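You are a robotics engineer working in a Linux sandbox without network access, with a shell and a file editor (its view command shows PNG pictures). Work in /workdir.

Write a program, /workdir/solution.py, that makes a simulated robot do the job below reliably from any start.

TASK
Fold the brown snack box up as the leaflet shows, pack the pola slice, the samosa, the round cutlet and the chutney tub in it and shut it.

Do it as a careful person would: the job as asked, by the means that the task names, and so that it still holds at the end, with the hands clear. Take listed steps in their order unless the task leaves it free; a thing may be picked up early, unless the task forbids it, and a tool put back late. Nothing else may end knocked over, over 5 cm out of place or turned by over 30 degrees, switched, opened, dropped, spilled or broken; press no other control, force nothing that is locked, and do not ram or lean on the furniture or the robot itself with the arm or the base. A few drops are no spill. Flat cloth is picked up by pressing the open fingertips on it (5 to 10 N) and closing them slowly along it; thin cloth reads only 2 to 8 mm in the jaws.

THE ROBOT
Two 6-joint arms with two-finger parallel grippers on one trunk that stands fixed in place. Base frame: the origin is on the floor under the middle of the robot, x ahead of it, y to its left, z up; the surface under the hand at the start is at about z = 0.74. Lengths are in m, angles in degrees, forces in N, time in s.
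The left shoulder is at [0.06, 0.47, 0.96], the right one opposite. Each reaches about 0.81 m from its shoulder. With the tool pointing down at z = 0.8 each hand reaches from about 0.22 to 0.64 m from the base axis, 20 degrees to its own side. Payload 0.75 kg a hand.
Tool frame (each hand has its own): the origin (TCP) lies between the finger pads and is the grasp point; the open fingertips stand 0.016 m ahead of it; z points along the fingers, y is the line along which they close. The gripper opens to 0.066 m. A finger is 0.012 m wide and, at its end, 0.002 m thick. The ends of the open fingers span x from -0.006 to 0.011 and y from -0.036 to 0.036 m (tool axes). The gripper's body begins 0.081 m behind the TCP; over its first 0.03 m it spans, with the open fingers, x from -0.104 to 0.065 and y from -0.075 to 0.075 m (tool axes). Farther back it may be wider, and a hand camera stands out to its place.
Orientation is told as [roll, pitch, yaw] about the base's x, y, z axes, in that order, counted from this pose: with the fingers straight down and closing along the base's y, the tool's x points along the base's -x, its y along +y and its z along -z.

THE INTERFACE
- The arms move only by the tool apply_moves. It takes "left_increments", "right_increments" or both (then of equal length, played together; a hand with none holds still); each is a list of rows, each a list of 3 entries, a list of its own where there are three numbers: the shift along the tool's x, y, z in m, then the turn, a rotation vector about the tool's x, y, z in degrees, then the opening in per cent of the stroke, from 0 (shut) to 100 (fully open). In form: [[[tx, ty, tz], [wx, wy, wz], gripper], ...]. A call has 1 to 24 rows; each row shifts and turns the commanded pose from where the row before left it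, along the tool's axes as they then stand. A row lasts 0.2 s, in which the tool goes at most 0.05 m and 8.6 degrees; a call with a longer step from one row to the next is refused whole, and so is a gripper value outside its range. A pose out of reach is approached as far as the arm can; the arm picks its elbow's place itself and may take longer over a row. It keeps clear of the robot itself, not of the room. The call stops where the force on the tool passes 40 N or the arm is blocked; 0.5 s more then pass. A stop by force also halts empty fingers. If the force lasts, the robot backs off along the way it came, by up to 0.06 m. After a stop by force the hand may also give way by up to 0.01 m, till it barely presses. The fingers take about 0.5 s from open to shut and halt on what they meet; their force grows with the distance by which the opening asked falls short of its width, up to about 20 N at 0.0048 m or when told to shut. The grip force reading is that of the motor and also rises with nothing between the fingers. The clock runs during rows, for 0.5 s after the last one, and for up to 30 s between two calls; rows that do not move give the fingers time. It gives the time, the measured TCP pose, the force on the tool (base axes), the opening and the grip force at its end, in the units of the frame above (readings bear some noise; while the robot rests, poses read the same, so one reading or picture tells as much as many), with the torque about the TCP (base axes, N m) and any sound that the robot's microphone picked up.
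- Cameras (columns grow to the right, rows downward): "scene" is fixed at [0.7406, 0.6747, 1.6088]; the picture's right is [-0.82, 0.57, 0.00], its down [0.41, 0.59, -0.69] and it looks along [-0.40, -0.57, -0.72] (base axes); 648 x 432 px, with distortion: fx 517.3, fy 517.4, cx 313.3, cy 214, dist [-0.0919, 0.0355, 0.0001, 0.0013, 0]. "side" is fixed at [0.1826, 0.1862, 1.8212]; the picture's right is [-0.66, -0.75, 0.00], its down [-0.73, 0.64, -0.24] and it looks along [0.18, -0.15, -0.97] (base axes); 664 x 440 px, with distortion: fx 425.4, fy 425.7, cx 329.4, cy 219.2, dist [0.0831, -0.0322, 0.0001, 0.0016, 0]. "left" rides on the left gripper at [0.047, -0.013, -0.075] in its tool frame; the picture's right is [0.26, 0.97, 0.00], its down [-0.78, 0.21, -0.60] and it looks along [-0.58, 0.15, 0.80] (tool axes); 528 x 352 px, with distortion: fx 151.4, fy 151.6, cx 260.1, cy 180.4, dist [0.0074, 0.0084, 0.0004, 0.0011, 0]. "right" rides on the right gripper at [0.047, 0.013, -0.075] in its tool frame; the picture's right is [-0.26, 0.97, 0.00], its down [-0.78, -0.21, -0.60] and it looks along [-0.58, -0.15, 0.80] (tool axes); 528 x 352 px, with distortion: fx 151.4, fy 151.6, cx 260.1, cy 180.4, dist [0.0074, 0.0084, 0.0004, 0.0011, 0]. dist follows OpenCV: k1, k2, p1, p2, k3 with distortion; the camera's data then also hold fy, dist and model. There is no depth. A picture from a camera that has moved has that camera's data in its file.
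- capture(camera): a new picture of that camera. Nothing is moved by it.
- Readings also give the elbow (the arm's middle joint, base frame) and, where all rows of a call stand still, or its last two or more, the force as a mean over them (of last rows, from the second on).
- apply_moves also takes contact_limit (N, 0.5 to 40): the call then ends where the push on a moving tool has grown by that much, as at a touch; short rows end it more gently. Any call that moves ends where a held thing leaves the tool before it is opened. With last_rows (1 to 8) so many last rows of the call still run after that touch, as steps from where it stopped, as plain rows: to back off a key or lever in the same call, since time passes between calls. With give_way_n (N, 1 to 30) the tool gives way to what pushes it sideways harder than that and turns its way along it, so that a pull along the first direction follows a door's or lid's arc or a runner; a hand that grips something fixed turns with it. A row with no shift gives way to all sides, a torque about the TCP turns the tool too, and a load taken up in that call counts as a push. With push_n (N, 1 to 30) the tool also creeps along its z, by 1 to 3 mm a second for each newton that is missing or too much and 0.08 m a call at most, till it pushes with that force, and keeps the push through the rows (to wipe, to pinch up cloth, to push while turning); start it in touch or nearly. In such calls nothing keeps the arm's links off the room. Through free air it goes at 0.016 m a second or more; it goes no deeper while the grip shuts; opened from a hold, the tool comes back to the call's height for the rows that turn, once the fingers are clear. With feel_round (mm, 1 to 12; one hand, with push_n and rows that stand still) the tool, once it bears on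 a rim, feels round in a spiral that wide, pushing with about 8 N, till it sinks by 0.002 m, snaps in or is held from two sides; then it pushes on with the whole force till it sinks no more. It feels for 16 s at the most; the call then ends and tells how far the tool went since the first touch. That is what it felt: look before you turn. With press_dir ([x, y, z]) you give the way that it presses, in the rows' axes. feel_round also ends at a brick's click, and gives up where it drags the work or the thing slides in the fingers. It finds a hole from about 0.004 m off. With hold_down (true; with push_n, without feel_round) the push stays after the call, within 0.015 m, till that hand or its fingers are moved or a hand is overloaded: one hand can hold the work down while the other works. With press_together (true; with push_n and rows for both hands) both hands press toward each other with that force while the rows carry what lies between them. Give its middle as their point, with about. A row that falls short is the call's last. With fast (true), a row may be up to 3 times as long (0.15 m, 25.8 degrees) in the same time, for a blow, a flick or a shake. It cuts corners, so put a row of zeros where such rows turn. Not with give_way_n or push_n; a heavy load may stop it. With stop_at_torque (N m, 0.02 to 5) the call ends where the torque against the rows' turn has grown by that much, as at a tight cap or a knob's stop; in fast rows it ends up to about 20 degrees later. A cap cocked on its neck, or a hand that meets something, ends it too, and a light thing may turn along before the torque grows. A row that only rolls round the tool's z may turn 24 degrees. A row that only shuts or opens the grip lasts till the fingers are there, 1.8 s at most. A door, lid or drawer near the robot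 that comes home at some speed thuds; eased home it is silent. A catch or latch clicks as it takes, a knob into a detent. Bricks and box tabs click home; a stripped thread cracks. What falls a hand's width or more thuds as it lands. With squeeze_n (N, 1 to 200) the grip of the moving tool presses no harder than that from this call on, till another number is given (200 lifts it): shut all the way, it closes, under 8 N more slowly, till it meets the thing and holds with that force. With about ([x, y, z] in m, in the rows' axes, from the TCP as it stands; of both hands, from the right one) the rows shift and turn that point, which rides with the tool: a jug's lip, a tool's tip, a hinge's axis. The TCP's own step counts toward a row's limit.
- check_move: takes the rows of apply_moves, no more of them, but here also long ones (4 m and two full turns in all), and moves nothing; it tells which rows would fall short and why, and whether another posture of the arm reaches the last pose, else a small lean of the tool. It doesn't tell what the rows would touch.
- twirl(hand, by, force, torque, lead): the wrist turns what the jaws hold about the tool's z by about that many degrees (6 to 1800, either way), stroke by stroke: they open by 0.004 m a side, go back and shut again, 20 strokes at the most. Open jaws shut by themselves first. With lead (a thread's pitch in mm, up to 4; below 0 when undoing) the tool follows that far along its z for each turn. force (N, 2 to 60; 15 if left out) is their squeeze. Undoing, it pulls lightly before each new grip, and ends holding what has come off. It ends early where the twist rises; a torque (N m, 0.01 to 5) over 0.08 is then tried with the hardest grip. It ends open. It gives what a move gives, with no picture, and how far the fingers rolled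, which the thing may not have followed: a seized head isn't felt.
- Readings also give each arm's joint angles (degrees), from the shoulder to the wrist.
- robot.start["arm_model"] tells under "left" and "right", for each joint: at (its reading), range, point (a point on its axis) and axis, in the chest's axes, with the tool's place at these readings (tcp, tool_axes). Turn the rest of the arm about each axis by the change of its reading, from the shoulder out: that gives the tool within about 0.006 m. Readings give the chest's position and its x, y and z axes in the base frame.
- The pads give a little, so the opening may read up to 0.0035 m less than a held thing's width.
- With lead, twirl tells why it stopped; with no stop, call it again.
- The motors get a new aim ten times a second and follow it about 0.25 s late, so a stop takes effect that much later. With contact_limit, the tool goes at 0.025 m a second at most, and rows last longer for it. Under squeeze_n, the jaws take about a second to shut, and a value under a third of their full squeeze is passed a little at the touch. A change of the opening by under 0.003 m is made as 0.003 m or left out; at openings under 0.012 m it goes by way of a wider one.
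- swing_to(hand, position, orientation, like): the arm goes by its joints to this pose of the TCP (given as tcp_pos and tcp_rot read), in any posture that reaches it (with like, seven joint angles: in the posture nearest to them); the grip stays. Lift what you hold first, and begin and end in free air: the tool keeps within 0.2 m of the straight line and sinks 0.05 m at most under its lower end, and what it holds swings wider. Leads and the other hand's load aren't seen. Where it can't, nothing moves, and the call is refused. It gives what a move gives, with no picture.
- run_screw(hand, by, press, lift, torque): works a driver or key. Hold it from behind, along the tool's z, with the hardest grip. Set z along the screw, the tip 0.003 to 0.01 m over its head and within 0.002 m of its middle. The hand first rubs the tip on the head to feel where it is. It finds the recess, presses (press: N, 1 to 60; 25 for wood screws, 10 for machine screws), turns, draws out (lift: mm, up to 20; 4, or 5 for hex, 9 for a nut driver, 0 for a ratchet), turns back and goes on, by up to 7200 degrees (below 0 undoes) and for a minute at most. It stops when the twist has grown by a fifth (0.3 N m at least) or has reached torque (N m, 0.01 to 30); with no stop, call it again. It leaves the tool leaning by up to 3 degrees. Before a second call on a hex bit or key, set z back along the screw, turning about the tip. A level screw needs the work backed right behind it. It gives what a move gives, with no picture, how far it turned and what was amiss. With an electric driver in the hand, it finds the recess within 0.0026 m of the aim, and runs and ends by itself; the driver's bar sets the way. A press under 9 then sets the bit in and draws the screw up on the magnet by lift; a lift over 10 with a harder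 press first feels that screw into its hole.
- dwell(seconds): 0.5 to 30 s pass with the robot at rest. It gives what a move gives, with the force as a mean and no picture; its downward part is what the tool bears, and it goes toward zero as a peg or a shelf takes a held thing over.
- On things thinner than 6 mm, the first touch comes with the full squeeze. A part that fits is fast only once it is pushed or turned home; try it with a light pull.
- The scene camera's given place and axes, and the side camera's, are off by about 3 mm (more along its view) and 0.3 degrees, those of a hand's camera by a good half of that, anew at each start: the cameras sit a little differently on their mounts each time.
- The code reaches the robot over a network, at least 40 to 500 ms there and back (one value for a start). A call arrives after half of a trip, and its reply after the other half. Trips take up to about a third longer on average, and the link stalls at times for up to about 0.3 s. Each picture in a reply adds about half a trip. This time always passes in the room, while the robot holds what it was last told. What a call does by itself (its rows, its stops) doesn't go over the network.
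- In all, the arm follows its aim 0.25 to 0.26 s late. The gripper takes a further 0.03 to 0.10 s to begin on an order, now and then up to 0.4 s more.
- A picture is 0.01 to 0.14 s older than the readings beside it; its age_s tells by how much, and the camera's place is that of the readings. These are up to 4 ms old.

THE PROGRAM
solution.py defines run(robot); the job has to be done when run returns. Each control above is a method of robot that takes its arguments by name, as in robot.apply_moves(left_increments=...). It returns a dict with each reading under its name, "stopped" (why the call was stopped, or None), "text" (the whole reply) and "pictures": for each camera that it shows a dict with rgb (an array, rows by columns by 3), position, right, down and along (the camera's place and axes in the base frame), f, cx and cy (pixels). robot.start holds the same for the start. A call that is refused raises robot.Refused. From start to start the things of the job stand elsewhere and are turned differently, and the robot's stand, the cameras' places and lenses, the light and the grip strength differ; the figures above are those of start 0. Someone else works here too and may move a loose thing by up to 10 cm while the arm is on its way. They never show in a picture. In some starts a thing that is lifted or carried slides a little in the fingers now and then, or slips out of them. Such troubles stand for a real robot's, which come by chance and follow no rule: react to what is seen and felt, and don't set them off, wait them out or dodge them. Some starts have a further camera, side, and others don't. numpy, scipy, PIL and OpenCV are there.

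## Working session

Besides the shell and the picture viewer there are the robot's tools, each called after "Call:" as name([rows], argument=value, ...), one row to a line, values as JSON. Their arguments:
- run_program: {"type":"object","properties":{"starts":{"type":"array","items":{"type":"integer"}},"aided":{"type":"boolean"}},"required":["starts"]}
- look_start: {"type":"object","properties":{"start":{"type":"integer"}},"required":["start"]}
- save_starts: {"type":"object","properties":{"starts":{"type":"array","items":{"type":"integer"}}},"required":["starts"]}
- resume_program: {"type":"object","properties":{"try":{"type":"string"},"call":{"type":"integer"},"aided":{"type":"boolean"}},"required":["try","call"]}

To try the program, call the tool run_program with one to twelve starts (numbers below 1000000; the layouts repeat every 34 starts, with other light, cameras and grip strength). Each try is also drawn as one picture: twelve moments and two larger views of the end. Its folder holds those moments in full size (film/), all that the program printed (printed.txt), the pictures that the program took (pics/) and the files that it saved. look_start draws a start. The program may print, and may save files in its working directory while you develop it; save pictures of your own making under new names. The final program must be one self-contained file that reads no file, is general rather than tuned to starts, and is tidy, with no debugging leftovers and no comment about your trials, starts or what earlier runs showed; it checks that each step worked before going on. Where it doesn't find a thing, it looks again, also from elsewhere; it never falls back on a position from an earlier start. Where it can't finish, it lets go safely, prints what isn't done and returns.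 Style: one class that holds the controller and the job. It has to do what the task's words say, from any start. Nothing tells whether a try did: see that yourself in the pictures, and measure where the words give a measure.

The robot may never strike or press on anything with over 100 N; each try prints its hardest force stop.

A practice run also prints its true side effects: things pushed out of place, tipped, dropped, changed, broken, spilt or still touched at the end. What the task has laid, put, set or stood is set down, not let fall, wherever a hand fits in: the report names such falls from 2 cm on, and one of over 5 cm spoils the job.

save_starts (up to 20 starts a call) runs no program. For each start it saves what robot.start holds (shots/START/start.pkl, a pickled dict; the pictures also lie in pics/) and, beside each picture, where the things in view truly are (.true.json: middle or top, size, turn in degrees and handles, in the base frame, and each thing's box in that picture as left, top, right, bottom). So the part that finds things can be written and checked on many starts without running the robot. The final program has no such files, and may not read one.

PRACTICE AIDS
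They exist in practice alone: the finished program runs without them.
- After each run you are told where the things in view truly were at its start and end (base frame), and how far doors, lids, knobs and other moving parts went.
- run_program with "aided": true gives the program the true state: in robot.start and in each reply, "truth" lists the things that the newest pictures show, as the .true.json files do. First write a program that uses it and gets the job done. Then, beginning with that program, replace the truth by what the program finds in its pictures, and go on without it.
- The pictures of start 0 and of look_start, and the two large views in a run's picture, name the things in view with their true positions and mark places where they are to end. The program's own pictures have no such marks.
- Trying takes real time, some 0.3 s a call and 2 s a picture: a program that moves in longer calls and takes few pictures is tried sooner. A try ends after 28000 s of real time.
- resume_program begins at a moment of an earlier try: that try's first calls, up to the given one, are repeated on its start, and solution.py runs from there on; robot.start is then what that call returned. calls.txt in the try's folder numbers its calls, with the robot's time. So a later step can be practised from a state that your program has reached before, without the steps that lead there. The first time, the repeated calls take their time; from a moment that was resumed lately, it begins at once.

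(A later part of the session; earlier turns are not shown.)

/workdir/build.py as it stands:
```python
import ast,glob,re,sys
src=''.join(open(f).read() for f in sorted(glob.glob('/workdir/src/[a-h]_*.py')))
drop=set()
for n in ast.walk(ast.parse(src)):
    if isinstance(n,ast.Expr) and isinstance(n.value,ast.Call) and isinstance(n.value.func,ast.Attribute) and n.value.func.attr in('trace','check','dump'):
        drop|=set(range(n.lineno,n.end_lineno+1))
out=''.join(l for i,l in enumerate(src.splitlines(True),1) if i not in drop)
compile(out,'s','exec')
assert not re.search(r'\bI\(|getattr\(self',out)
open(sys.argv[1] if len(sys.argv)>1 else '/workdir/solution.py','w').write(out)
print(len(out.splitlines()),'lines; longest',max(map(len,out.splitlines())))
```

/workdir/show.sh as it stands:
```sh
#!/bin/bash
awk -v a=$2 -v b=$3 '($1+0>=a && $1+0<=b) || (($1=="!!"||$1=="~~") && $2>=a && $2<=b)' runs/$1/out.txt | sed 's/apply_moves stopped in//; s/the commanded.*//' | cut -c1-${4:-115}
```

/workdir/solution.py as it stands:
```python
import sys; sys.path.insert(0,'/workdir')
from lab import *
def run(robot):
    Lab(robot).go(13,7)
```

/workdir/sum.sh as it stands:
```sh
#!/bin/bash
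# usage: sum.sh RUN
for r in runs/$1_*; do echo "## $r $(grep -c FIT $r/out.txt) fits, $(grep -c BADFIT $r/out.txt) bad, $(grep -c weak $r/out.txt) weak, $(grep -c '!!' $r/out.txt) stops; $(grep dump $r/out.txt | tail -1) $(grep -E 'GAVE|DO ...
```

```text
start 1048: the program ran to its end; ended at 1572 s after 859 calls; force stops 0; side effects: none; picture: runs/141_start1048/film.png
truly, at the start (base frame, m): brown snack box middle [0.396, 0.123, 0.741], turned 18.0 degrees; pola slice middle [0.56, -0.196, 0.761], turned -90.0 degrees; brown snack box inside top [0.395, 0.124, 0.743], turned 18.0 degrees; samosa middle [0.477, -0.197, 0.759], turned -90.0 degrees; round cutlet middle [0.393, -0.197, 0.759], turned 90.0 degrees; chutney tub middle [0.31, -0.197, 0.761], turned -90.0 degrees; small white board middle [0.435, -0.197, 0.745], turned -90.0 degrees; brown snack box left front ear middle [0.32, -0.036, 0.741], turned to -0.0 degrees (shut 90.0, open 0.0); brown snack box inner wall middle [0.451, -0.049, 0.741], turned to 0.0 degrees (shut 90.0, open 0.0); brown snack box left side middle [0.281, 0.086, 0.741], turned to 0.0 degrees (shut 90.0, open 0.0); brown snack box wall top middle [0.442, -0.023, 0.741], turned to -0.0 degrees (shut 90.0, open 0.0); brown snack box front wall middle [0.434, 0.003, 0.741], turned to -0.0 degrees (shut 90.0, open 0.0); brown snack box left back ear middle [0.243, 0.205, 0.741], turned to 0.0 degrees (shut 90.0, open 0.0); brown snack box back wall middle [0.357, 0.242, 0.741], turned to -0.0 degrees (shut 90.0, open 0.0); brown snack box right side middle [0.511, 0.159, 0.741], turned to 0.0 degrees (shut 90.0, open 0.0); green napkin middle [0.638, -0.413, 0.763], its own corners [[0.653, -0.417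, 0.741], [0.671, -0.31, 0.741], [0.606, -0.345, 0.754], [0.621, -0.533, 0.741]], 23% lying open
truly, at the end (base frame, m): brown snack box middle [0.391, 0.03, 0.741], turned 1.0 degrees; brown snack box inside top [0.391, 0.032, 0.743], turned 1.0 degrees; round cutlet middle [0.435, -0.014, 0.752], turned -1.0 degrees; chutney tub middle [0.353, -0.008, 0.754], turned -75.0 degrees; small white board middle [0.435, -0.197, 0.745], turned -90.0 degrees; green napkin middle [0.638, -0.413, 0.763], its own corners [[0.653, -0.417, 0.741], [0.671, -0.31, 0.741], [0.606, -0.345, 0.754], [0.621, -0.533, 0.741]], 23% lying open; brown snack box wall top middle [0.393, -0.068, 0.79], turned to 80.1 degrees (shut 90.0, open 0.0); brown snack box left front ear middle [0.325, -0.069, 0.766], turned to 89.6 degrees (shut 90.0, open 0.0)
truly, parts that move: brown snack box left front ear turns from 90 (shut) to 0 (open) degrees: -0 at the start, -33.8 to 153.6 on the way, 89.6 at the end; brown snack box inner wall turns from 90 (shut) to 0 (open) degrees: 0 at the start, -0.7 to 114.9 on the way, 99.4 at the end; brown snack box left side turns from 90 (shut) to 0 (open) degrees: 0 at the start, 0 to 148 on the way, 89.6 at the end; brown snack box wall top turns from 90 (shut) to 0 (open) degrees: -0 at the start, -0.1 to 97.6 on the way, 80.1 at the end; brown snack box front wall turns from 90 (shut) to 0 (open) degrees: -0 at the start, -0.2 to 90.6 on the way, 89.5 at the end; brown snack box left back ear turns from 90 (shut) to 0 (open) degrees: 0 at the start, -33.8 to 156.8 on the way, 90.1 at the end; brown snack box back wall turns from 90 (shut) to 0 (open) degrees: -0 at the start, -0.5 to 90.5 on the way, 87.5 at the end; brown snack box right side turns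 from 90 (shut) to 0 (open) degrees: 0 at the start, 0 to 143.9 on the way, 89.6 at the end

start 1049: the program ran to its end; ended at 1420 s after 907 calls; force stops 0; side effects: none; picture: runs/141_start1049/film.png
truly, at the start (base frame, m): brown snack box middle [0.488, 0.135, 0.741], turned -8.0 degrees; pola slice middle [0.65, -0.177, 0.761], turned -90.0 degrees; brown snack box inside top [0.488, 0.137, 0.743], turned -8.0 degrees; samosa middle [0.568, -0.178, 0.759], turned -90.0 degrees; round cutlet middle [0.483, -0.178, 0.759], turned 90.0 degrees; chutney tub middle [0.4, -0.178, 0.761], turned -90.0 degrees; brown snack box left front ear middle [0.351, 0.025, 0.741], turned to -0.0 degrees (shut 90.0, open 0.0); brown snack box left side middle [0.368, 0.151, 0.741], turned to 0.0 degrees (shut 90.0, open 0.0); brown snack box front wall middle [0.471, 0.01, 0.741], turned to -0.0 degrees (shut 90.0, open 0.0); brown snack box wall top middle [0.467, -0.017, 0.741], turned to -0.0 degrees (shut 90.0, open 0.0); brown snack box inner wall middle [0.464, -0.043, 0.741], turned to 0.0 degrees (shut 90.0, open 0.0); small white board middle [0.525, -0.178, 0.745], turned -90.0 degrees; brown snack box left back ear middle [0.385, 0.275, 0.741], turned to 0.0 degrees (shut 90.0, open 0.0); brown snack box back wall middle [0.505, 0.26, 0.741], turned to -0.0 degrees (shut 90.0, open 0.0); brown snack box right front ear middle [0.59, -0.007, 0.741], turned to -0.0 degrees (shut 90.0, open 0.0); brown snack box right side middle [0.607, 0.119, 0.741], turned to 0.0 degrees (shut 90.0, open 0.0)
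truly, at the end (base frame, m): brown snack box middle [0.402, 0.025, 0.741], turned 0.0 degrees; brown snack box inside top [0.402, 0.027, 0.743], turned 0.0 degrees; samosa middle [0.364, 0.065, 0.752], turned -15.0 degrees; chutney tub middle [0.361, -0.015, 0.754], turned -89.0 degrees; small white board middle [0.526, -0.178, 0.745], turned -90.0 degrees; brown snack box wall top middle [0.402, -0.073, 0.79], turned to 80.5 degrees (shut 90.0, open 0.0); brown snack box left front ear middle [0.335, -0.074, 0.766], turned to 89.6 degrees (shut 90.0, open 0.0)
truly, parts that move: brown snack box left front ear turns from 90 (shut) to 0 (open) degrees: -0 at the start, -27.9 to 153.9 on the way, 89.6 at the end; brown snack box left side turns from 90 (shut) to 0 (open) degrees: 0 at the start, 0 to 147.5 on the way, 89.6 at the end; brown snack box front wall turns from 90 (shut) to 0 (open) degrees: -0 at the start, -0.2 to 90.7 on the way, 89.5 at the end; brown snack box wall top turns from 90 (shut) to 0 (open) degrees: -0 at the start, -1 to 97.7 on the way, 80.5 at the end; brown snack box inner wall turns from 90 (shut) to 0 (open) degrees: 0 at the start, -0.2 to 109.1 on the way, 98.5 at the end; brown snack box left back ear turns from 90 (shut) to 0 (open) degrees: 0 at the start, -28 to 158.5 on the way, 89.7 at the end; brown snack box back wall turns from 90 (shut) to 0 (open) degrees: -0 at the start, -0.8 to 90.5 on the way, 87.5 at the end; brown snack box right front ear turns from 90 (shut) to 0 (open) degrees: -0 at the start, -33 to 152.7 on the way, 89.6 at the end

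start 1050: the program ran to its end; ended at 1574 s after 825 calls; force stops 3, the hardest at 43 N; side effects: none; picture: runs/141_start1050/film.png
truly, at the start (base frame, m): brown snack box middle [0.489, 0.174, 0.741], turned 2.0 degrees; pola slice middle [0.553, -0.196, 0.761], turned -90.0 degrees; brown snack box inside top [0.489, 0.176, 0.743], turned 2.0 degrees; samosa middle [0.471, -0.197, 0.759], turned -90.0 degrees; round cutlet middle [0.387, -0.198, 0.759], turned 90.0 degrees; chutney tub middle [0.304, -0.198, 0.761], turned -90.0 degrees; brown snack box left front ear middle [0.373, 0.043, 0.741], turned to -0.0 degrees (shut 90.0, open 0.0); brown snack box left side middle [0.369, 0.17, 0.741], turned to 0.0 degrees (shut 90.0, open 0.0); brown snack box front wall middle [0.493, 0.048, 0.741], turned to -0.0 degrees (shut 90.0, open 0.0); brown snack box wall top middle [0.494, 0.021, 0.741], turned to -0.0 degrees (shut 90.0, open 0.0); brown snack box inner wall middle [0.495, -0.006, 0.741], turned to 0.0 degrees (shut 90.0, open 0.0); brown snack box left back ear middle [0.365, 0.295, 0.741], turned to 0.0 degrees (shut 90.0, open 0.0); brown snack box back wall middle [0.485, 0.3, 0.741], turned to -0.0 degrees (shut 90.0, open 0.0); small white board middle [0.428, -0.197, 0.745], turned -90.0 degrees; brown snack box right front ear middle [0.614, 0.051, 0.741], turned to -0.0 degrees (shut 90.0, open 0.0); brown snack box right side middle [0.61, 0.178, 0.741], turned to 0.0 degrees (shut 90.0, open 0.0)
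truly, at the end (base frame, m): brown snack box middle [0.388, 0.028, 0.741], turned 1.0 degrees; brown snack box inside top [0.388, 0.03, 0.743], turned 1.0 degrees; small white board middle [0.428, -0.197, 0.745], turned -89.0 degrees; green napkin middle [0.638, -0.414, 0.763], its own corners [[0.653, -0.417, 0.741], [0.671, -0.31, 0.741], [0.606, -0.345, 0.754], [0.621, -0.533, 0.741]], 23% lying open; brown snack box wall top middle [0.389, -0.07, 0.79], turned to 80.8 degrees (shut 90.0, open 0.0)
truly, parts that move: brown snack box left front ear turns from 90 (shut) to 0 (open) degrees: -0 at the start, -26.5 to 153.9 on the way, 89.6 at the end; brown snack box left side turns from 90 (shut) to 0 (open) degrees: 0 at the start, 0 to 145.6 on the way, 89.5 at the end; brown snack box front wall turns from 90 (shut) to 0 (open) degrees: -0 at the start, -0.2 to 90.7 on the way, 89.5 at the end; brown snack box wall top turns from 90 (shut) to 0 (open) degrees: -0 at the start, -0.1 to 97.5 on the way, 80.8 at the end; brown snack box inner wall turns from 90 (shut) to 0 (open) degrees: 0 at the start, -0.1 to 113.3 on the way, 99 at the end; brown snack box left back ear turns from 90 (shut) to 0 (open) degrees: 0 at the start, -26.5 to 157 on the way, 89.7 at the end; brown snack box back wall turns from 90 (shut) to 0 (open) degrees: -0 at the start, -0.8 to 90.5 on the way, 87.5 at the end; brown snack box right front ear turns from 90 (shut) to 0 (open) degrees: -0 at the start, -34.4 to 150.9 on the way, 89.6 at the end

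start 1051: the program ran to its end; ended at 1464 s after 915 calls; force stops 2, the hardest at 44 N; side effects: none; picture: runs/141_start1051/film.png
truly, at the start (base frame, m): brown snack box middle [0.475, 0.173, 0.741], turned -12.0 degrees; pola slice middle [0.681, -0.237, 0.761], turned -94.0 degrees; brown snack box inside top [0.475, 0.175, 0.743], turned -12.0 degrees; samosa middle [0.598, -0.233, 0.759], turned -94.0 degrees; round cutlet middle [0.514, -0.227, 0.759], turned 86.0 degrees; chutney tub middle [0.431, -0.222, 0.761], turned -94.0 degrees; brown snack box left front ear middle [0.331, 0.073, 0.741], turned to -0.0 degrees (shut 90.0, open 0.0); brown snack box left side middle [0.356, 0.198, 0.741], turned to 0.0 degrees (shut 90.0, open 0.0); brown snack box front wall middle [0.449, 0.05, 0.741], turned to -0.0 degrees (shut 90.0, open 0.0); brown snack box wall top middle [0.444, 0.023, 0.741], turned to -0.0 degrees (shut 90.0, open 0.0); brown snack box inner wall middle [0.438, -0.003, 0.741], turned to 0.0 degrees (shut 90.0, open 0.0); small white board middle [0.556, -0.23, 0.745], turned -94.0 degrees; brown snack box left back ear middle [0.382, 0.32, 0.741], turned to 0.0 degrees (shut 90.0, open 0.0); brown snack box right front ear middle [0.567, 0.024, 0.741], turned to -0.0 degrees (shut 90.0, open 0.0); brown snack box back wall middle [0.5, 0.296, 0.741], turned to -0.0 degrees (shut 90.0, open 0.0); brown snack box right side middle [0.593, 0.149, 0.741], turned to 0.0 degrees (shut 90.0, open 0.0)
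truly, at the end (base frame, m): brown snack box middle [0.396, 0.021, 0.741], turned 0.0 degrees; brown snack box inside top [0.396, 0.023, 0.743], turned 0.0 degrees; samosa middle [0.36, 0.063, 0.752], turned -18.0 degrees; chutney tub middle [0.358, -0.018, 0.754], turned -63.0 degrees; small white board middle [0.556, -0.23, 0.745], turned -94.0 degrees; brown snack box wall top middle [0.396, -0.078, 0.79], turned to 80.1 degrees (shut 90.0, open 0.0); brown snack box left front ear middle [0.329, -0.078, 0.766], turned to 89.6 degrees (shut 90.0, open 0.0); brown snack box front wall middle [0.396, -0.081, 0.766], turned to 89.5 degrees (shut 90.0, open 0.0)
truly, parts that move: brown snack box left front ear turns from 90 (shut) to 0 (open) degrees: -0 at the start, -38.5 to 152.3 on the way, 89.6 at the end; brown snack box left side turns from 90 (shut) to 0 (open) degrees: 0 at the start, 0 to 149.1 on the way, 89.6 at the end; brown snack box front wall turns from 90 (shut) to 0 (open) degrees: -0 at the start, -0.2 to 90.6 on the way, 89.5 at the end; brown snack box wall top turns from 90 (shut) to 0 (open) degrees: -0 at the start, -1 to 97.5 on the way, 80.1 at the end; brown snack box inner wall turns from 90 (shut) to 0 (open) degrees: 0 at the start, -0.2 to 112.3 on the way, 98.9 at the end; brown snack box left back ear turns from 90 (shut) to 0 (open) degrees: 0 at the start, -38.5 to 155.6 on the way, 90 at the end; brown snack box right front ear turns from 90 (shut) to 0 (open) degrees: -0 at the start, -31.5 to 149.5 on the way, 89.6 at the end; brown snack box back wall turns from 90 (shut) to 0 (open) degrees: -0 at the start, -0.5 to 90.5 on the way, 87.5 at the end

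start 1052: the program ran to its end; ended at 1531 s after 900 calls; force stops 0; side effects: none; picture: runs/141_start1052/film.png
truly, at the start (base frame, m): brown snack box middle [0.401, 0.105, 0.741], turned -9.0 degrees; pola slice middle [0.55, -0.157, 0.761], turned -86.0 degrees; brown snack box inside top [0.401, 0.107, 0.743], turned -9.0 degrees; samosa middle [0.468, -0.163, 0.759], turned -86.0 degrees; round cutlet middle [0.384, -0.169, 0.759], turned 94.0 degrees; chutney tub middle [0.301, -0.175, 0.761], turned -86.0 degrees; brown snack box left side middle [0.282, 0.125, 0.741], turned to 0.0 degrees (shut 90.0, open 0.0); brown snack box left front ear middle [0.261, -0.001, 0.741], turned to -0.0 degrees (shut 90.0, open 0.0); brown snack box front wall middle [0.38, -0.019, 0.741], turned to -0.0 degrees (shut 90.0, open 0.0); brown snack box left back ear middle [0.302, 0.249, 0.741], turned to 0.0 degrees (shut 90.0, open 0.0); brown snack box back wall middle [0.421, 0.23, 0.741], turned to -0.0 degrees (shut 90.0, open 0.0); brown snack box wall top middle [0.376, -0.046, 0.741], turned to -0.0 degrees (shut 90.0, open 0.0); brown snack box inner wall middle [0.372, -0.072, 0.741], turned to 0.0 degrees (shut 90.0, open 0.0); brown snack box right side middle [0.52, 0.086, 0.741], turned to 0.0 degrees (shut 90.0, open 0.0); brown snack box right front ear middle [0.499, -0.04, 0.741], turned to -0.0 degrees (shut 90.0, open 0.0); brown snack box right back ear middle [0.54, 0.209, 0.741], turned to 0.0 degrees (shut 90.0, open 0.0)
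truly, at the end (base frame, m): brown snack box middle [0.386, 0.035, 0.741], turned 0.0 degrees; pola slice middle [0.439, 0.077, 0.754], turned -109.0 degrees; brown snack box inside top [0.386, 0.036, 0.743], turned 0.0 degrees; round cutlet middle [0.429, -0.007, 0.752], turned 3.0 degrees; chutney tub middle [0.347, -0.005, 0.754], turned -72.0 degrees; small white board middle [0.426, -0.166, 0.745], turned -86.0 degrees; green napkin middle [0.638, -0.413, 0.763], its own corners [[0.653, -0.417, 0.741], [0.671, -0.31, 0.741], [0.606, -0.345, 0.754], [0.621, -0.533, 0.741]], 23% lying open; brown snack box wall top middle [0.386, -0.064, 0.79], turned to 80.0 degrees (shut 90.0, open 0.0)
truly, parts that move: brown snack box left side turns from 90 (shut) to 0 (open) degrees: 0 at the start, 0 to 155.8 on the way, 89.8 at the end; brown snack box left front ear turns from 90 (shut) to 0 (open) degrees: -0 at the start, -63 to 151.7 on the way, 89.6 at the end; brown snack box front wall turns from 90 (shut) to 0 (open) degrees: -0 at the start, -0.2 to 90.5 on the way, 89.5 at the end; brown snack box left back ear turns from 90 (shut) to 0 (open) degrees: 0 at the start, -63 to 157.6 on the way, 90 at the end; brown snack box back wall turns from 90 (shut) to 0 (open) degrees: -0 at the start, -0.6 to 90.5 on the way, 87.5 at the end; brown snack box wall top turns from 90 (shut) to 0 (open) degrees: -0 at the start, -0 to 98 on the way, 80 at the end; brown snack box inner wall turns from 90 (shut) to 0 (open) degrees: 0 at the start, -0.4 to 109 on the way, 99 at the end; brown snack box right side turns from 90 (shut) to 0 (open) degrees: 0 at the start, 0 to 146.3 on the way, 89.5 at the end
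```

```bash
cd /workdir; ./sum.sh 141
```

```text
## runs/141_start1033 119 fits, 3 bad, 0 weak, 9 stops; dump 980 step 13 real 1208s DONE
737 TROUBLE ('the right arm was stopped')
766 TROUBLE ('the right arm was stopped')
 home o 53.6 lid=94 tuck=85 ns=90 fs=90
## runs/141_start1037 121 fits, 9 bad, 0 weak, 6 stops; dump 985 step 13 real 1277s DONE
961 TROUBLE ('the lid does not go right down')
    press_home < tuck_in < shut_lid < attempt
 home o 53.9 lid=94 tuck=85
## runs/141_start1042 113 fits, 4 bad, 0 weak, 9 stops; dump 934 step 13 real 1230s DONE
 home o 54.0 lid=94 tuck=85
## runs/141_start1043 117 fits, 7 bad, 0 weak, 8 stops; dump 954 step 13 real 1217s DONE
 home o 54.5 back=88 lid=94 tuck=86
## runs/141_start1044 113 fits, 3 bad, 0 weak, 7 stops; dump 905 step 13 real 1111s DONE
377 TROUBLE ('the right arm was stopped')
 home o 54.2 lid=94 tuck=86 ns=89 nbe=90
## runs/141_start1046 107 fits, 3 bad, 0 weak, 5 stops; dump 883 step 13 real 1086s DONE
 home o 53.6 top=82 back=88 lid=94 tuck=84
## runs/141_start1047 117 fits, 4 bad, 0 weak, 8 stops; dump 934 step 13 real 1142s DONE
 home o 53.6 lid=94 tuck=86
## runs/141_start1048 106 fits, 3 bad, 1 weak, 4 stops; dump 857 step 13 real 1206s DONE
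733 TROUBLE ('the round cutlet has moved')
    food_shift < carry < pack < attempt
 home o 54.6 back=88 lid=94 tuck=86
## runs/141_start1049 113 fits, 3 bad, 4 weak, 6 stops; dump 905 step 13 real 1101s DONE
654 TROUBLE ('the lid is out of reach')
    raise_lid < raise_back < attempt
765 TROUBLE ('the round cutlet has moved')
    food_shift < carry < pack < attempt
 home o 53.9 lid=94 tuck=86 ns=90 nbe=90
## runs/141_start1050 103 fits, 2 bad, 0 weak, 7 stops; dump 823 step 13 real 1169s DONE
 home o 54.2 back=88 lid=94 tuck=86
## runs/141_start1051 111 fits, 3 bad, 0 weak, 7 stops; dump 913 step 13 real 1173s DONE
 home o 53.7 lid=94 tuck=85 ns=90
## runs/141_start1052 116 fits, 2 bad, 0 weak, 3 stops; dump 898 step 13 real 1182s DONE
 home o 53.8 back=88 lid=94 tuck=86
```

```bash
cd /workdir && cp -r src keep/src_141; python3 build.py && cp solution.py keep/solution_141.py; for r in runs/141_*; do grep -E "force on the tool" -B1 $r/out.txt | sed "s/apply_moves stopped in//; s/the force on the tool passed its limit at/F/; s/(the readin.*//" | grep -v '^--' | paste - - | sed "s/^/${r: -4} /" | cut -c1-175; done; ./show.sh 141_start1033 728 770 150; ./show.sh 141_start1037 945 965 120
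```

```text
2055 lines; longest 130
1033  52 pinch -2.9 l 122,-1,16 e 3,0,-1 F 8,0,28 o 49.3 T=373,175,-25	   !! 53  row 3 (left hand): F 40 N 
1037 151 pinch -2.9 l -126,-1,16 e -7,2,-1 F -12,-3,28 o 47.5 T=394,262,-1	   !! 152  row 1 (left hand): F 40 N 
1037 529 curl 125,33,22 10 l -76,247,27 e -10,0,4 F -14,3,28 o 29.0 nw=70 T=412,83,-3	   !! 530  row 3 (left hand): F 42 N 
1042  56 pinch -3.0 l 121,31,18 e 2,-1,0 F 9,0,29 o 51.1 T=395,133,-22	   !! 57  row 10 (left hand): F 40 N 
1042  92 press 22 l 116,-4,18 e -3,-1,0 F -2,1,20 o 46.8 	   !! 93  row 1 (left hand): F 40 N 
1042 179 rock l -105,-2,31 e -4,1,-1 F -11,0,26 o 44.9 ns=45 T=401,264,-2	   !! 180  row 2 (left hand): F 40 N 
1042 215 dwell l -82,-4,20 e -8,-1,-1 F -11,3,22 o 13.7 	   !! 217  row 2 (left hand): F 40 N 
1044 114 anchor 50 (1, 0) 33 25 l 76,-4,27 e 2,-1,0 F -1,1,17 o 65.3 fs=78 T=411,264,0	   !! 116  row 3 (left hand): F 40 N 
1044 190 curl 115,33,21 7 l -92,-4,27 e -15,-1,5 F -15,7,32 o 37.1 ns=68 T=409,266,-1	   !! 191  row 2 (left hand): F 49 N 
1044 235 dwell l -53,-2,23 e -5,1,0 F -9,1,24 o 24.1 ns=147 nfe=-30 nbe=-30 T=419,268,0	   !! 237  row 2 (left hand): F 40 N 
1044 376 lower 0.83 r 2,-143,35 e -1,0,-3 F -3,2,7 o 7.3 front=23 top=73	   !! 377  row 2 (left hand): F 40 N 
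1047 621 curl 125,33,22 28 l 73,251,27 e 7,4,4 F 10,0,28 o 29.6 fw=68 T=409,67,5	   !! 622  row 2 (left hand): F 44 N 
1050  45 pinch -3.2 l 122,-4,19 e 3,-1,1 F 11,0,28 o 51.5 T=425,208,0	   !! 46  row 9 (left hand): F 40 N 
1050 214 dwell l -57,-2,22 e -6,1,0 F -11,2,24 o 22.5 ns=146 nfe=-26 nbe=-26 T=409,258,-1	   !! 216  row 2 (left hand): F 40 N 
1050 455 curl 125,33,23 9 l -77,253,25 e -12,0,2 F -14,3,29 o 29.5 nw=71 T=408,82,-3	   !! 456  row 2 (left hand): F 43 N 
1051 243 dwell l -54,-4,22 e -5,-1,0 F -9,-1,26 o 23.1 ns=149 nfe=-38 nbe=-37 T=415,265,0	   !! 245  row 2 (left hand): F 40 N 
1051 510 curl 125,33,23 10 l -74,247,26 e -9,0,3 F -11,2,27 o 28.9 nw=70 T=416,68,-3	   !! 511  row 4 (left hand): F 44 N 
734 grip r 264,-257,33 e 0,1,2 F -2,-1,4 o 38.0 
   !! 736  row 6 (right hand): the held thing left the tool; 
737 TROUBLE Failure('the right arm was stopped') l -82,562,261 e 0,0,0 F 0,1,0 o 66.1 
743 FIT 194 0.80 d -1,-2 -0.3 
745 FIT 353 0.85 d -1,-1 -0.3 
749 seen pola slice 0.83 [ 0.654 -0.242  0.75 ] 96 r 245,-293,108 e 2,-5,0 F -9,-4,0 o 65.5 
756 again False False r 258,-288,73 e -2,0,1 F 11,3,-2 o 65.5 
763 grip r 260,-286,33 e 0,1,1 F -1,0,6 o 39.4 
   !! 765  row 5 (right hand): the held thing left the tool; 
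766 TROUBLE Failure('the right arm was stopped') l -80,561,261 e 0,0,0 F -1,0,0 o 66.1 
945 down 165 r -1,-74,102 e 2,3,3 F -3,-7,3 o 32.1 back=86 lid=78 tuck=121
   !! 946  row 2 (right hand): the held thing left the tool; 
950 down 168 r -2,-77,93 e 1,2,2 F 3,2,2 o 30.7 lid=81 T=381,44,-1
951 down 171 r -3,-79,83 e 0,1,0 F 2,-2,3 o 30.4 lid=84 tuck=120
952 press (172, -25, 1) r -5,-89,79 e -2,3,2 F -3,-2,2 o 54.0 tuck=90 T=380,34,0
953 press (174, -10, 2) r -5,-91,77 e -2,0,-2 F -4,-3,2 o 54.6 back=87 lid=87 T=380,31,0
954 press (176, -5, 2) r -4,-91,73 e -1,-1,-3 F -4,-6,2 o 54.5 lid=90 tuck=89
955 press (178, 0, 3) r -4,-90,70 e -1,-1,-3 F -4,-5,1 o 54.5 lid=92 tuck=88
956 home 4 r -3,-89,67 e 0,0,3 F 0,0,15 o 54.7 lid=93 tuck=87 T=381,31,0
957 home 8 r -3,-89,67 e 0,0,3 F 0,0,16 o 54.5 T=381,32,0
958 home 12 r -3,-89,67 e 0,0,3 F -2,-2,19 o 54.5 
961 TROUBLE Failure('the lid does not go right down') l -1,154,98 e -1,0,1 F 3,-2,-3 o 60.1 
```

```bash
cd /workdir && cat src/a_geom.py; sed -n '1,14p' src/b_vision.py; sed -n '/^def project/,/^def visible_rims/p' src/b_vision.py; sed -n '/^def fit_box/,/^def fold_score/p' src/b_vision.py
```

```text
import contextlib
import functools
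from types import SimpleNamespace

import cv2
import numpy as np
from scipy.spatial import ConvexHull
from scipy.spatial.transform import Rotation

X, Y, Z = np.eye(3)
TABLE = 0.74            # height of the table top
CARD = 0.003            # thickness of the card
STROKE = 0.066          # widest opening of a gripper
DOWN = np.diag([-1.0, 1.0, -1.0])


# ---------------------------------------------------------------- geometry

def unit(v):
    v = np.asarray(v, float)
    return v / np.maximum(np.linalg.norm(v, axis=-1, keepdims=True), 1e-12)


def spin(vector):
    """Rotation matrix of a rotation vector in radians."""
    return Rotation.from_rotvec(vector).as_matrix()


def turn(axis, degrees):
    return spin(unit(axis) * np.radians(degrees))


def rotvec(matrix):
    return Rotation.from_matrix(matrix).as_rotvec()


def from_rpy(angles):
    return Rotation.from_euler('xyz', angles, degrees=True).as_matrix() @ DOWN


def _panels():
    """The blank's panels: parent, a point of the crease, the way out from it, outline (flat, mm)."""
    def mirrored(half):
        return half + [(-x, y) for x, y in reversed(half)]

    table = {
        'base': (None, (0, 0), (0, 1), mirrored([(96.5, -101.5), (96.5, 101.5)])),
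        'front': ('base', (0, -101.5), (0, -1), mirrored([(96.5, -149.5), (96.5, -101.5)])),
        'top': ('front', (0, -149.5), (0, -1), mirrored([(93.5, -156), (93.5, -149.5)])),
        'inner': ('top', (0, -156), (0, -1), mirrored([(90.5, -202.5), (93.5, -156)])),
        'back': ('base', (0, 101.5), (0, 1), mirrored([(96.5, 101.5), (96.5, 149.5)])),
        'lid': ('back', (0, 149.5), (0, 1), mirrored([(92, 149.5), (92, 343.5)])),
        'tuck': ('lid', (0, 343.5), (0, 1), mirrored([(85.5, 343.5), (75.5, 383.5)])),
    }
    for s, tag in ((-1, 'near'), (1, 'far')):
        for name, parent, crease, out, outline in (
                ('side', 'base', (96.5, 0), (1, 0), [(96.5, -98.5), (144, -98.5), (144, 98.5), (96.5, 98.5)]),
                ('front ear', tag + ' side', (120, -98.5), (0, -1),
                 [(99.5, -157.5), (133, -157.5), (142, -137), (142, -98.5), (99.5, -98.5)]),
                ('back ear', tag + ' side', (120, 98.5), (0, 1),
                 [(99.5, 98.5), (142, 98.5), (142, 135), (132, 154.5), (99.5, 154.5)]),
                ('wing', 'lid', (92, 250), (1, 0),
                 [(92, 156.5), (101, 159.5), (110, 167), (121, 181), (131.5, 200), (131.5, 320.5), (92, 336.5)])):
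            points = [(s * x, y) for x, y in outline][::s]
            table[f'{tag} {name}'] = (parent, (s * crease[0], crease[1]), (s * out[0], out[1]), points)

    def lift(points):
        points = np.array(points, float)
        return np.concatenate([points, np.zeros(points.shape[:-1] + (1,))], -1)

    return {name: dict(parent=parent, crease=lift(crease) / 1000, out=lift(out), axis=np.cross(lift(out), Z),
                       outline=lift(outline) / 1000)
            for name, (parent, crease, out, outline) in table.items()}


PANELS = _panels()
NAMES = list(PANELS)
CREASES = NAMES[1:]
BOX_SIZE = 6 + len(CREASES)


def _chain(name):
    return [] if name == 'base' else _chain(PANELS[name]['parent']) + [name]


MOVED_BY = np.array([[crease in _chain(name) for crease in CREASES] for name in NAMES])


def panel_frames(box):
    """Rotation and shift that take each panel from the flat blank to its place in the base frame."""
    frames = {'base': (box['R'], box['p'])}
    for name in CREASES:
        panel = PANELS[name]
        R, t = frames[panel['parent']]
        fold = turn(panel['axis'], box[name])
        frames[name] = (R @ fold, t + R @ (panel['crease'] - fold @ panel['crease']))
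    return frames


def flat_box(x, y, yaw):
    return dict({name: 0.0 for name in CREASES}, p=np.array([x, y, TABLE + CARD / 2]), R=turn(Z, yaw))


def moved_box(box, change):
    moved = dict(box, p=box['p'] + change[:3], R=spin(change[3:6]) @ box['R'])
    moved.update({name: box[name] + np.degrees(angle) for name, angle in zip(CREASES, change[6:])})
    return moved


def yaw_of(R):
    return np.degrees(np.arctan2(R[1, 0], R[0, 0]))


def _rim_samples(step=0.006):
    """Points along all panel edges and slots: panel, place, outward normal, panel joined there (or -1)."""
    rows = []

    def along(index, a, b, joined):
        length = np.linalg.norm(b - a)
        count = max(1, int(length / step))
        for t in (np.arange(count) + 0.5) / count:
            point = a + t * (b - a)
            normal = np.cross(unit(b - a), Z)
            rows.append((index, point, normal, joined(point + 0.001 * normal)))

    def neighbour(point):
        for index, name in enumerate(NAMES):
            if cv2.pointPolygonTest(PANELS[name]['outline'][:, :2].astype('f') * 1000,
                                    tuple(point[:2] * 1000), False) > 0:
                return index
        return -1

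    for index, name in enumerate(NAMES):
        outline = PANELS[name]['outline']
        for a, b in zip(outline, np.roll(outline, -1, 0)):
            along(index, a, b, neighbour)
    for s in (-1, 1):
        slot = np.array([[-18, -2.2, 0], [-18, 2.2, 0], [18, 2.2, 0], [18, -2.2, 0]]) / 1000 + [s * 0.053, -0.095, 0]
        for a, b in zip(slot, np.roll(slot, -1, 0)):
            along(0, a, b, lambda point: -2)
    index, point, normal, joined = (np.array(column) for column in zip(*rows))
    tab = (index == NAMES.index('inner')) & (normal[:, 1] < -0.9) & (abs(abs(point[:, 0]) - 0.0525) < 0.017)
    point[tab, 1] -= 0.003
    return index, point, normal, joined


RIM_PANEL, RIM_POINT, RIM_NORMAL, RIM_JOINED = _rim_samples()


def card_points(box):
    """Points along the edges of all panels and half way in from them, in the base frame."""
    points = []
    for name, (R, t) in panel_frames(box).items():
        rim = RIM_POINT[RIM_PANEL == NAMES.index(name)]
        points.append(np.r_[rim, (rim[::2] + rim.mean(0)) / 2] @ R.T + t)
    return np.concatenate(points)


FINGER = np.array([(x, y, z) for xs, ys, z in (((-2, 8), (0, 2), 16), ((-15, 25), (5, 26), -40),
                                               ((-17, 31), (6, 29), -55), ((-10, 24), (7, 29), -66))
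                   for x in xs for y in ys]) / 1000


def finger_points(side, opening):
    """Corners of one finger in the tool frame."""
    return (FINGER + [0, opening / 2, 0]) * [1, side, 1]


HAND = np.array([(x, y, z) for z in (-0.081, -0.111)
                 for x, y in ((-0.104, -0.03), (-0.104, 0.03), (0.065, -0.04), (0.065, 0.04),
                              (-0.02, -0.075), (-0.02, 0.075), (0.03, -0.075), (0.03, 0.075))])
FINGER_FACES = ConvexHull(FINGER).equations
HAND_FACES = ConvexHull(np.r_[HAND, HAND * [0.7, 1, 1] - 0.06 * Z]).equations


def hand_gap(pose, opening, points):
    """About how far the nearest of these points is from the fingers and the gripper's body."""
    local = (points - pose['p']) @ pose['R']
    folded = np.c_[local[:, 0], abs(local[:, 1]) - opening / 2, local[:, 2]]
    return min((where @ faces[:, :3].T + faces[:, 3]).max(1).min()
               for where, faces in ((folded, FINGER_FACES), (local, HAND_FACES)))


def crease_frame(box, name, along=0.0):
    """A point on a crease, the ways out from it, along it and up from its parent, and its flap's length and angle."""
    panel = PANELS[name]
    R, t = panel_frames(box)[panel['parent']]
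    return SimpleNamespace(hinge=t + R @ (panel['crease'] + along * panel['axis']), out=R @ panel['out'],
                           axis=R @ panel['axis'], up=R[:, 2], angle=box[name],
                           length=((panel['outline'] - panel['crease']) @ panel['out']).max())


def in_plane(crease, out, up, angle=0.0):
    """A point across a crease, turned about it with the flap."""
    return crease.hinge + turn(crease.axis, angle) @ (out * crease.out + up * crease.up)


def jaws_across(crease, tilt, flip, lean):
    """Tool axes with the jaws closing across a crease, tilted inward about it and leaning along it."""
    across = turn(crease.axis, tilt) @ crease.out
    along = turn(across, lean) @ turn(crease.axis, tilt) @ -crease.up
    return np.array([np.cross(flip * across, along), flip * across, along]).T


def curl_plan(length, angle, most, goal):
    """How far inside a crease one fingertip stands, and the flap's angle, tool's tilt and opening that curl it."""
    def edge(fold):
        return (length - 0.5j * CARD) * np.exp(1j * np.radians(fold))

    inset = min(STROKE - 0.005 - edge(angle).real, length + 0.003)
    foot = -inset + 0.5j * CARD
    overlap, way = (edge(angle) - foot).imag + 0.002, []
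    for fold in np.linspace(angle, goal, 2 + int((goal - angle) / 6)):
        span = edge(fold) - foot
        tilt = np.degrees(np.angle(span) - np.arcsin(min(overlap / abs(span), 1)))
        tilt = min(most, max(tilt, np.interp(fold, [min(angle, 55), 110], [-2, most])))
        jaw = np.exp(1j * np.radians(tilt))
        width = (span / jaw).real - 0.09 * (span / jaw).imag
        if fold - tilt > 85:
            face = np.exp(1j * np.radians(fold - 90))
            width = (CARD / 2 - (foot / face).real) / (jaw / face).real
            if way and ((span / jaw).real < 0.005 or abs(foot + width * jaw) < 0.012):
                break
        way.append((fold, tilt, width))
    return inset, np.array(way)


def tip_at(point, R, y=0.0):
    """The pose that puts the lowest part of the fingers' ends, at y in the tool frame, on a point."""
    return dict(p=point - R @ [0.003 + 0.005 * np.clip(-8 * R[2, 0], -1, 1), y, 0.016], R=R)


def pressing(pose, point, force):
    """The pose with the load that it takes to exert a force at a point."""
    return dict(pose, load=np.r_[force, np.cross(point - pose['p'], force)])


# ---------------------------------------------------------------- pictures

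def camera_pose(picture):
    u, _, v = np.linalg.svd(np.array([picture['right'], picture['down'], picture['along']], float))
    return np.array(picture['position'], float), u @ v


def make_view(picture, mount=None, opening=0.0, laden=False):
    """A picture with its camera and colour measures; mount is a hand camera's pose in the tool frame."""
    position, axes = camera_pose(picture)
    tool = None if mount is None else (position - axes.T @ mount[1] @ mount[0], axes.T @ mount[1])
    smooth = cv2.GaussianBlur(picture['rgb'].astype('f'), (0, 0), 0.7)
    red, green, blue = np.moveaxis(np.log(smooth + 10), -1, 0)
    view = dict(position=position, axes=axes,
def project(view, points):
    local = (points - view['position']) @ view['axes'].T
    depth = local[..., 2]
    x, y = np.moveaxis(local[..., :2] / np.maximum(depth, 1e-3)[..., None], -1, 0)
    k1, k2, p1, p2, k3 = view['dist']
    r2 = np.minimum(x * x + y * y, 1.3 * np.sum((view['centre'] / view['focus']) ** 2))
    scale = 1 + r2 * (k1 + r2 * (k2 + r2 * k3))
    near = np.clip(np.stack([x, y]), -2.5, 2.5)
    u = x * scale + 2 * p1 * near[0] * near[1] + p2 * (r2 + 2 * near[0] ** 2)
    v = y * scale + p1 * (r2 + 2 * near[1] ** 2) + 2 * p2 * near[0] * near[1]
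    return np.stack([u, v], -1) * view['focus'] + view['centre'], depth


def rays(view, pixels):
    camera = np.array([[view['focus'][0], 0, view['centre'][0]], [0, view['focus'][1], view['centre'][1]], [0, 0, 1]])
    flat = cv2.undistortPoints(np.asarray(pixels, float).reshape(-1, 1, 2), camera, view['dist'])[:, 0]
    return unit(np.c_[flat, np.ones(len(flat))] @ view['axes'])


def sample(image, pixels, outside=0.0):
    return cv2.remap(image, pixels[..., 0].astype('f'), pixels[..., 1].astype('f'), cv2.INTER_LINEAR,
                     borderMode=cv2.BORDER_CONSTANT, borderValue=outside)


def pivot(view):
    return view['position'] if view['tool'] is None else view['tool'][0]


def moved_view(view, about, motion):
    """The view with its camera, and the tool that carries it, turned about a point and shifted."""
    R = spin(motion[3:])
    moved = dict(view, position=about + R @ (view['position'] - about) + motion[:3], axes=view['axes'] @ R.T)
    if view['tool'] is not None:
        moved['tool'] = (about + R @ (view['tool'][0] - about) + motion[:3], R @ view['tool'][1])
    return moved


def panel_hits(frames, origin, directions):
    """Distance along each ray to each panel, infinite where it misses."""
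    hits = np.full((len(directions), len(NAMES)), np.inf)
    for index, name in enumerate(NAMES):
        R, t = frames[name]
        start, heading = (origin - t) @ R, directions @ R
        reach = -start[2] / np.where(abs(heading[:, 2]) < 1e-6, 1e-6, heading[:, 2])
        point = start[:2] + reach[:, None] * heading[:, :2]
        corner = PANELS[name]['outline'][:, :2]
        edge = np.roll(corner, -1, 0) - corner
        offset = point[:, None] - corner
        inside = (edge[:, 0] * offset[..., 1] - edge[:, 1] * offset[..., 0] >= 0).all(1) & (reach > 0)
        hits[inside, index] = reach[inside]
    return hits


def visible_rims(view, frames):
def fit_box(box, views, prior, reaches, unsure):
    """Fit the box and the cameras to the card's edges in the pictures, leaving out what unsure creases move.

    prior is the covariance of the box's pose, its creases and each camera's pose (m, rad). Returns the
    change of these numbers, their new covariance, and each panel's found and visible length of edge."""
    used = ~MOVED_BY[:, [CREASES.index(name) for name in unsure]].any(1)
    play = np.linalg.cholesky(prior + 1e-12 * np.eye(len(prior)))
    pivots = [pivot(view) for view in views]
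    state, scaled = np.zeros(len(play)), np.zeros(len(play))
    for reach in reaches:
        fitted = moved_box(box, state)
        frames = panel_frames(fitted)
        axes = np.array([frames[name][0] @ PANELS[name]['axis'] for name in CREASES])
        hinges = np.array([frames[name][0] @ PANELS[name]['crease'] + frames[name][1] for name in CREASES])
        rows, offsets, weights, counted, panels = [np.zeros((0, len(play)))], [[]], [[]], [[]], [np.zeros(0, int)]
        for i, view in enumerate(views):
            own = slice(BOX_SIZE + 6 * i, BOX_SIZE + 6 * i + 6)
            view = moved_view(view, pivots[i], state[own])
            rims = visible_rims(view, frames)
            if not len(rims['index']):
                continue
            offset, clear = find_edges(view, rims, reach)
            point, panel = rims['point'], RIM_PANEL[rims['index']]
            pull = np.stack([np.sum((project(view, point + 1e-4 * axis)[0] - rims['pixel']) * rims['normal'], 1)
                             for axis in (X, Y, Z)], 1) / 1e-4
            row = np.zeros((len(point), len(play)))
            row[:, :3], row[:, 3:6] = pull, np.cross(point - fitted['p'], pull)
            row[:, 6:BOX_SIZE] = np.sum(np.cross(axes, point[:, None] - hinges) * pull[:, None], 2) * MOVED_BY[panel]
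            row[:, own] = -np.c_[pull, np.cross(point - pivots[i], pull)]
            noise = np.hypot(0.5, 0.0004 * np.linalg.norm(pull, axis=1))
            rows.append(row / noise[:, None])
            offsets.append(offset / noise)
            weights.append(clear * used[panel] * rims['weight'] / 4)
            spot = rims['pixel'][:, None]
            open_view = (sample(view['known'], spot) > 0.9) & (sample(view['warm'], spot) > 0.25)
            counted.append(open_view[:, 0] * used[panel] * rims['weight'] / 4)
            panels.append(panel)
        rows, offsets, weights, counted, panels = map(np.concatenate, (rows, offsets, weights, counted, panels))
        rows, change = rows @ play, np.zeros(len(play))
        for width in np.geomspace(max(2.0, 1.2 * reach), max(1.5, 0.4 * reach), 5):
            trust = weights / (1 + ((offsets - rows @ change) / width) ** 2) ** 2
            normal = (rows.T * trust) @ rows + np.eye(len(play))
            change = np.linalg.solve(normal, (rows.T * trust) @ offsets - scaled)
        scaled += change
        state = play @ scaled
    found = np.minimum(weights, counted) * (abs(offsets - rows @ change) < 2.5)
    support = {name: (4 * found[panels == i].sum(), 4 * counted[panels == i].sum()) for i, name in enumerate(NAMES)}
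    return state, play @ np.linalg.solve(normal, play.T), support


def fold_score(views, box, name):
```

```bash
cd /workdir && cat build.py; head -12 solution.py; cat > unused.py <<'EOF'
import ast,re,collections
src=open('solution.py').read(); t=ast.parse(src)
used=collections.Counter()
for n in ast.walk(t):
    if isinstance(n,ast.Name) and isinstance(n.ctx,ast.Load): used[n.id]+=1
    if isinstance(n,ast.Attribute) and isinstance(n.ctx,ast.Load): used[n.attr]+=1
for n in ast.walk(t):
    if isinstance(n,ast.FunctionDef):
        if not used[n.name]: print('unused def',n.name)
        loads={m.id for m in ast.walk(n) if isinstance(m,ast.Name) and isinstance(m.ctx,ast.Load)}
        st={m.id for m in ast.walk(n) if isinstance(m,ast.Name) and isinstance(m.ctx,ast.Store)}|{a.arg for a in n.args.args}
        u=st-loads-{'_','self'}
        if u: print(n.name,'unused locals',u)
    if isinstance(n,ast.Attribute) and isinstance(n.ctx,ast.Store) and not used[n.attr]: print('attr',n.attr)
for n in t.body:
    if isinstance(n,ast.Assign):
        for m in ast.walk(n.targets[0]):
            if isinstance(m,ast.Name) and not used[m.id]: print('unused const',m.id)
print([n.name for b in t.body for n in ([b] if isinstance(b,ast.FunctionDef) else b.body if isinstance(b,ast.ClassDef) else []) if isinstance(n,ast.FunctionDef) and not ast.get_docstring(n)])
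print([i+1 for i,l in enumerate(src.split('\n')) if len(l)>125])
EOF
python3 unused.py; grep -n "support" solution.py | cut -c1-150
```

```text
import ast,glob,re,sys
src=''.join(open(f).read() for f in sorted(glob.glob('/workdir/src/[a-h]_*.py')))
drop=set()
for n in ast.walk(ast.parse(src)):
    if isinstance(n,ast.Expr) and isinstance(n.value,ast.Call) and isinstance(n.value.func,ast.Attribute) and n.value.func.attr in('trace','check','dump'):
        drop|=set(range(n.lineno,n.end_lineno+1))
out=''.join(l for i,l in enumerate(src.splitlines(True),1) if i not in drop)
compile(out,'s','exec')
assert not re.search(r'\bI\(|getattr\(self',out)
open(sys.argv[1] if len(sys.argv)>1 else '/workdir/solution.py','w').write(out)
print(len(out.splitlines()),'lines; longest',max(map(len,out.splitlines())))
import contextlib
import functools
from types import SimpleNamespace

import cv2
import numpy as np
from scipy.spatial import ConvexHull
from scipy.spatial.transform import Rotation

X, Y, Z = np.eye(3)
TABLE = 0.74            # height of the table top
CARD = 0.003            # thickness of the card
unused def rays
unused def run
unused def __init__
['unit', 'turn', 'rotvec', 'from_rpy', '_chain', 'flat_box', 'moved_box', 'yaw_of', 'camera_pose', 'project', 'rays', 'sample', 'pivot', '_ring', 'food_outline', 'cross_matrix', '__init__', 'note', 'play', 'follow', 'picture', 'accept', 'find_blank', 'lid_unsure', 'raise_sides', 'turn_ears', 'crease_flange', 'raise_front', 'lock_front', 'fold_lid_flaps', 'raise_back', 'shut_lid', 'steps', 'work', 'run']
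[1173, 1180, 1319, 1442, 1445, 1479, 1504, 1599, 1633, 1697, 1846]
469:    support = {name: (4 * found[panels == i].sum(), 4 * counted[panels == i].sum()) for i, name in enumerate(NAMES)}
470:    return state, play @ np.linalg.solve(normal, play.T), support
1035:        state, posterior, support = fit_box(box, views, prior, reaches, unsure)
1038:        found, visible = np.sum(list(support.values()), 0)
1040:        return SimpleNamespace(box=moved_box(box, change), change=change, support=support, views=seen, found=found,
1137:        nearest, support, span, free, reaches = STAGES[stage]
1147:            terms = [10 * crowded.max(1), 3 * (nearest - places[:, 0]), 5 * (self.table_edge + support - places[:, 0]),
```

```bash
cd /workdir && wc -l src/*.py solution.py && python3 unused.py && cat build.py
```

```text
   237 src/a_geom.py
   400 src/b_vision.py
   113 src/c_arm.py
   465 src/d_control.py
   394 src/e_fold.py
   197 src/f_lid.py
   172 src/g_pack.py
   123 src/h_job.py
  2055 solution.py
  4156 total
unused def rays
unused def run
unused def __init__
['unit', 'turn', 'rotvec', 'from_rpy', '_chain', 'flat_box', 'moved_box', 'yaw_of', 'camera_pose', 'project', 'rays', 'sample', 'pivot', '_ring', 'food_outline', 'cross_matrix', '__init__', 'note', 'play', 'follow', 'picture', 'accept', 'find_blank', 'lid_unsure', 'raise_sides', 'turn_ears', 'crease_flange', 'raise_front', 'lock_front', 'fold_lid_flaps', 'raise_back', 'shut_lid', 'steps', 'work', 'run']
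[1173, 1180, 1319, 1442, 1445, 1479, 1504, 1599, 1633, 1697, 1846]
import ast,glob,re,sys
src=''.join(open(f).read() for f in sorted(glob.glob('/workdir/src/[a-h]_*.py')))
drop=set()
for n in ast.walk(ast.parse(src)):
    if isinstance(n,ast.Expr) and isinstance(n.value,ast.Call) and isinstance(n.value.func,ast.Attribute) and n.value.func.attr in('trace','check','dump'):
        drop|=set(range(n.lineno,n.end_lineno+1))
out=''.join(l for i,l in enumerate(src.splitlines(True),1) if i not in drop)
compile(out,'s','exec')
assert not re.search(r'\bI\(|getattr\(self',out)
open(sys.argv[1] if len(sys.argv)>1 else '/workdir/solution.py','w').write(out)
print(len(out.splitlines()),'lines; longest',max(map(len,out.splitlines())))
```

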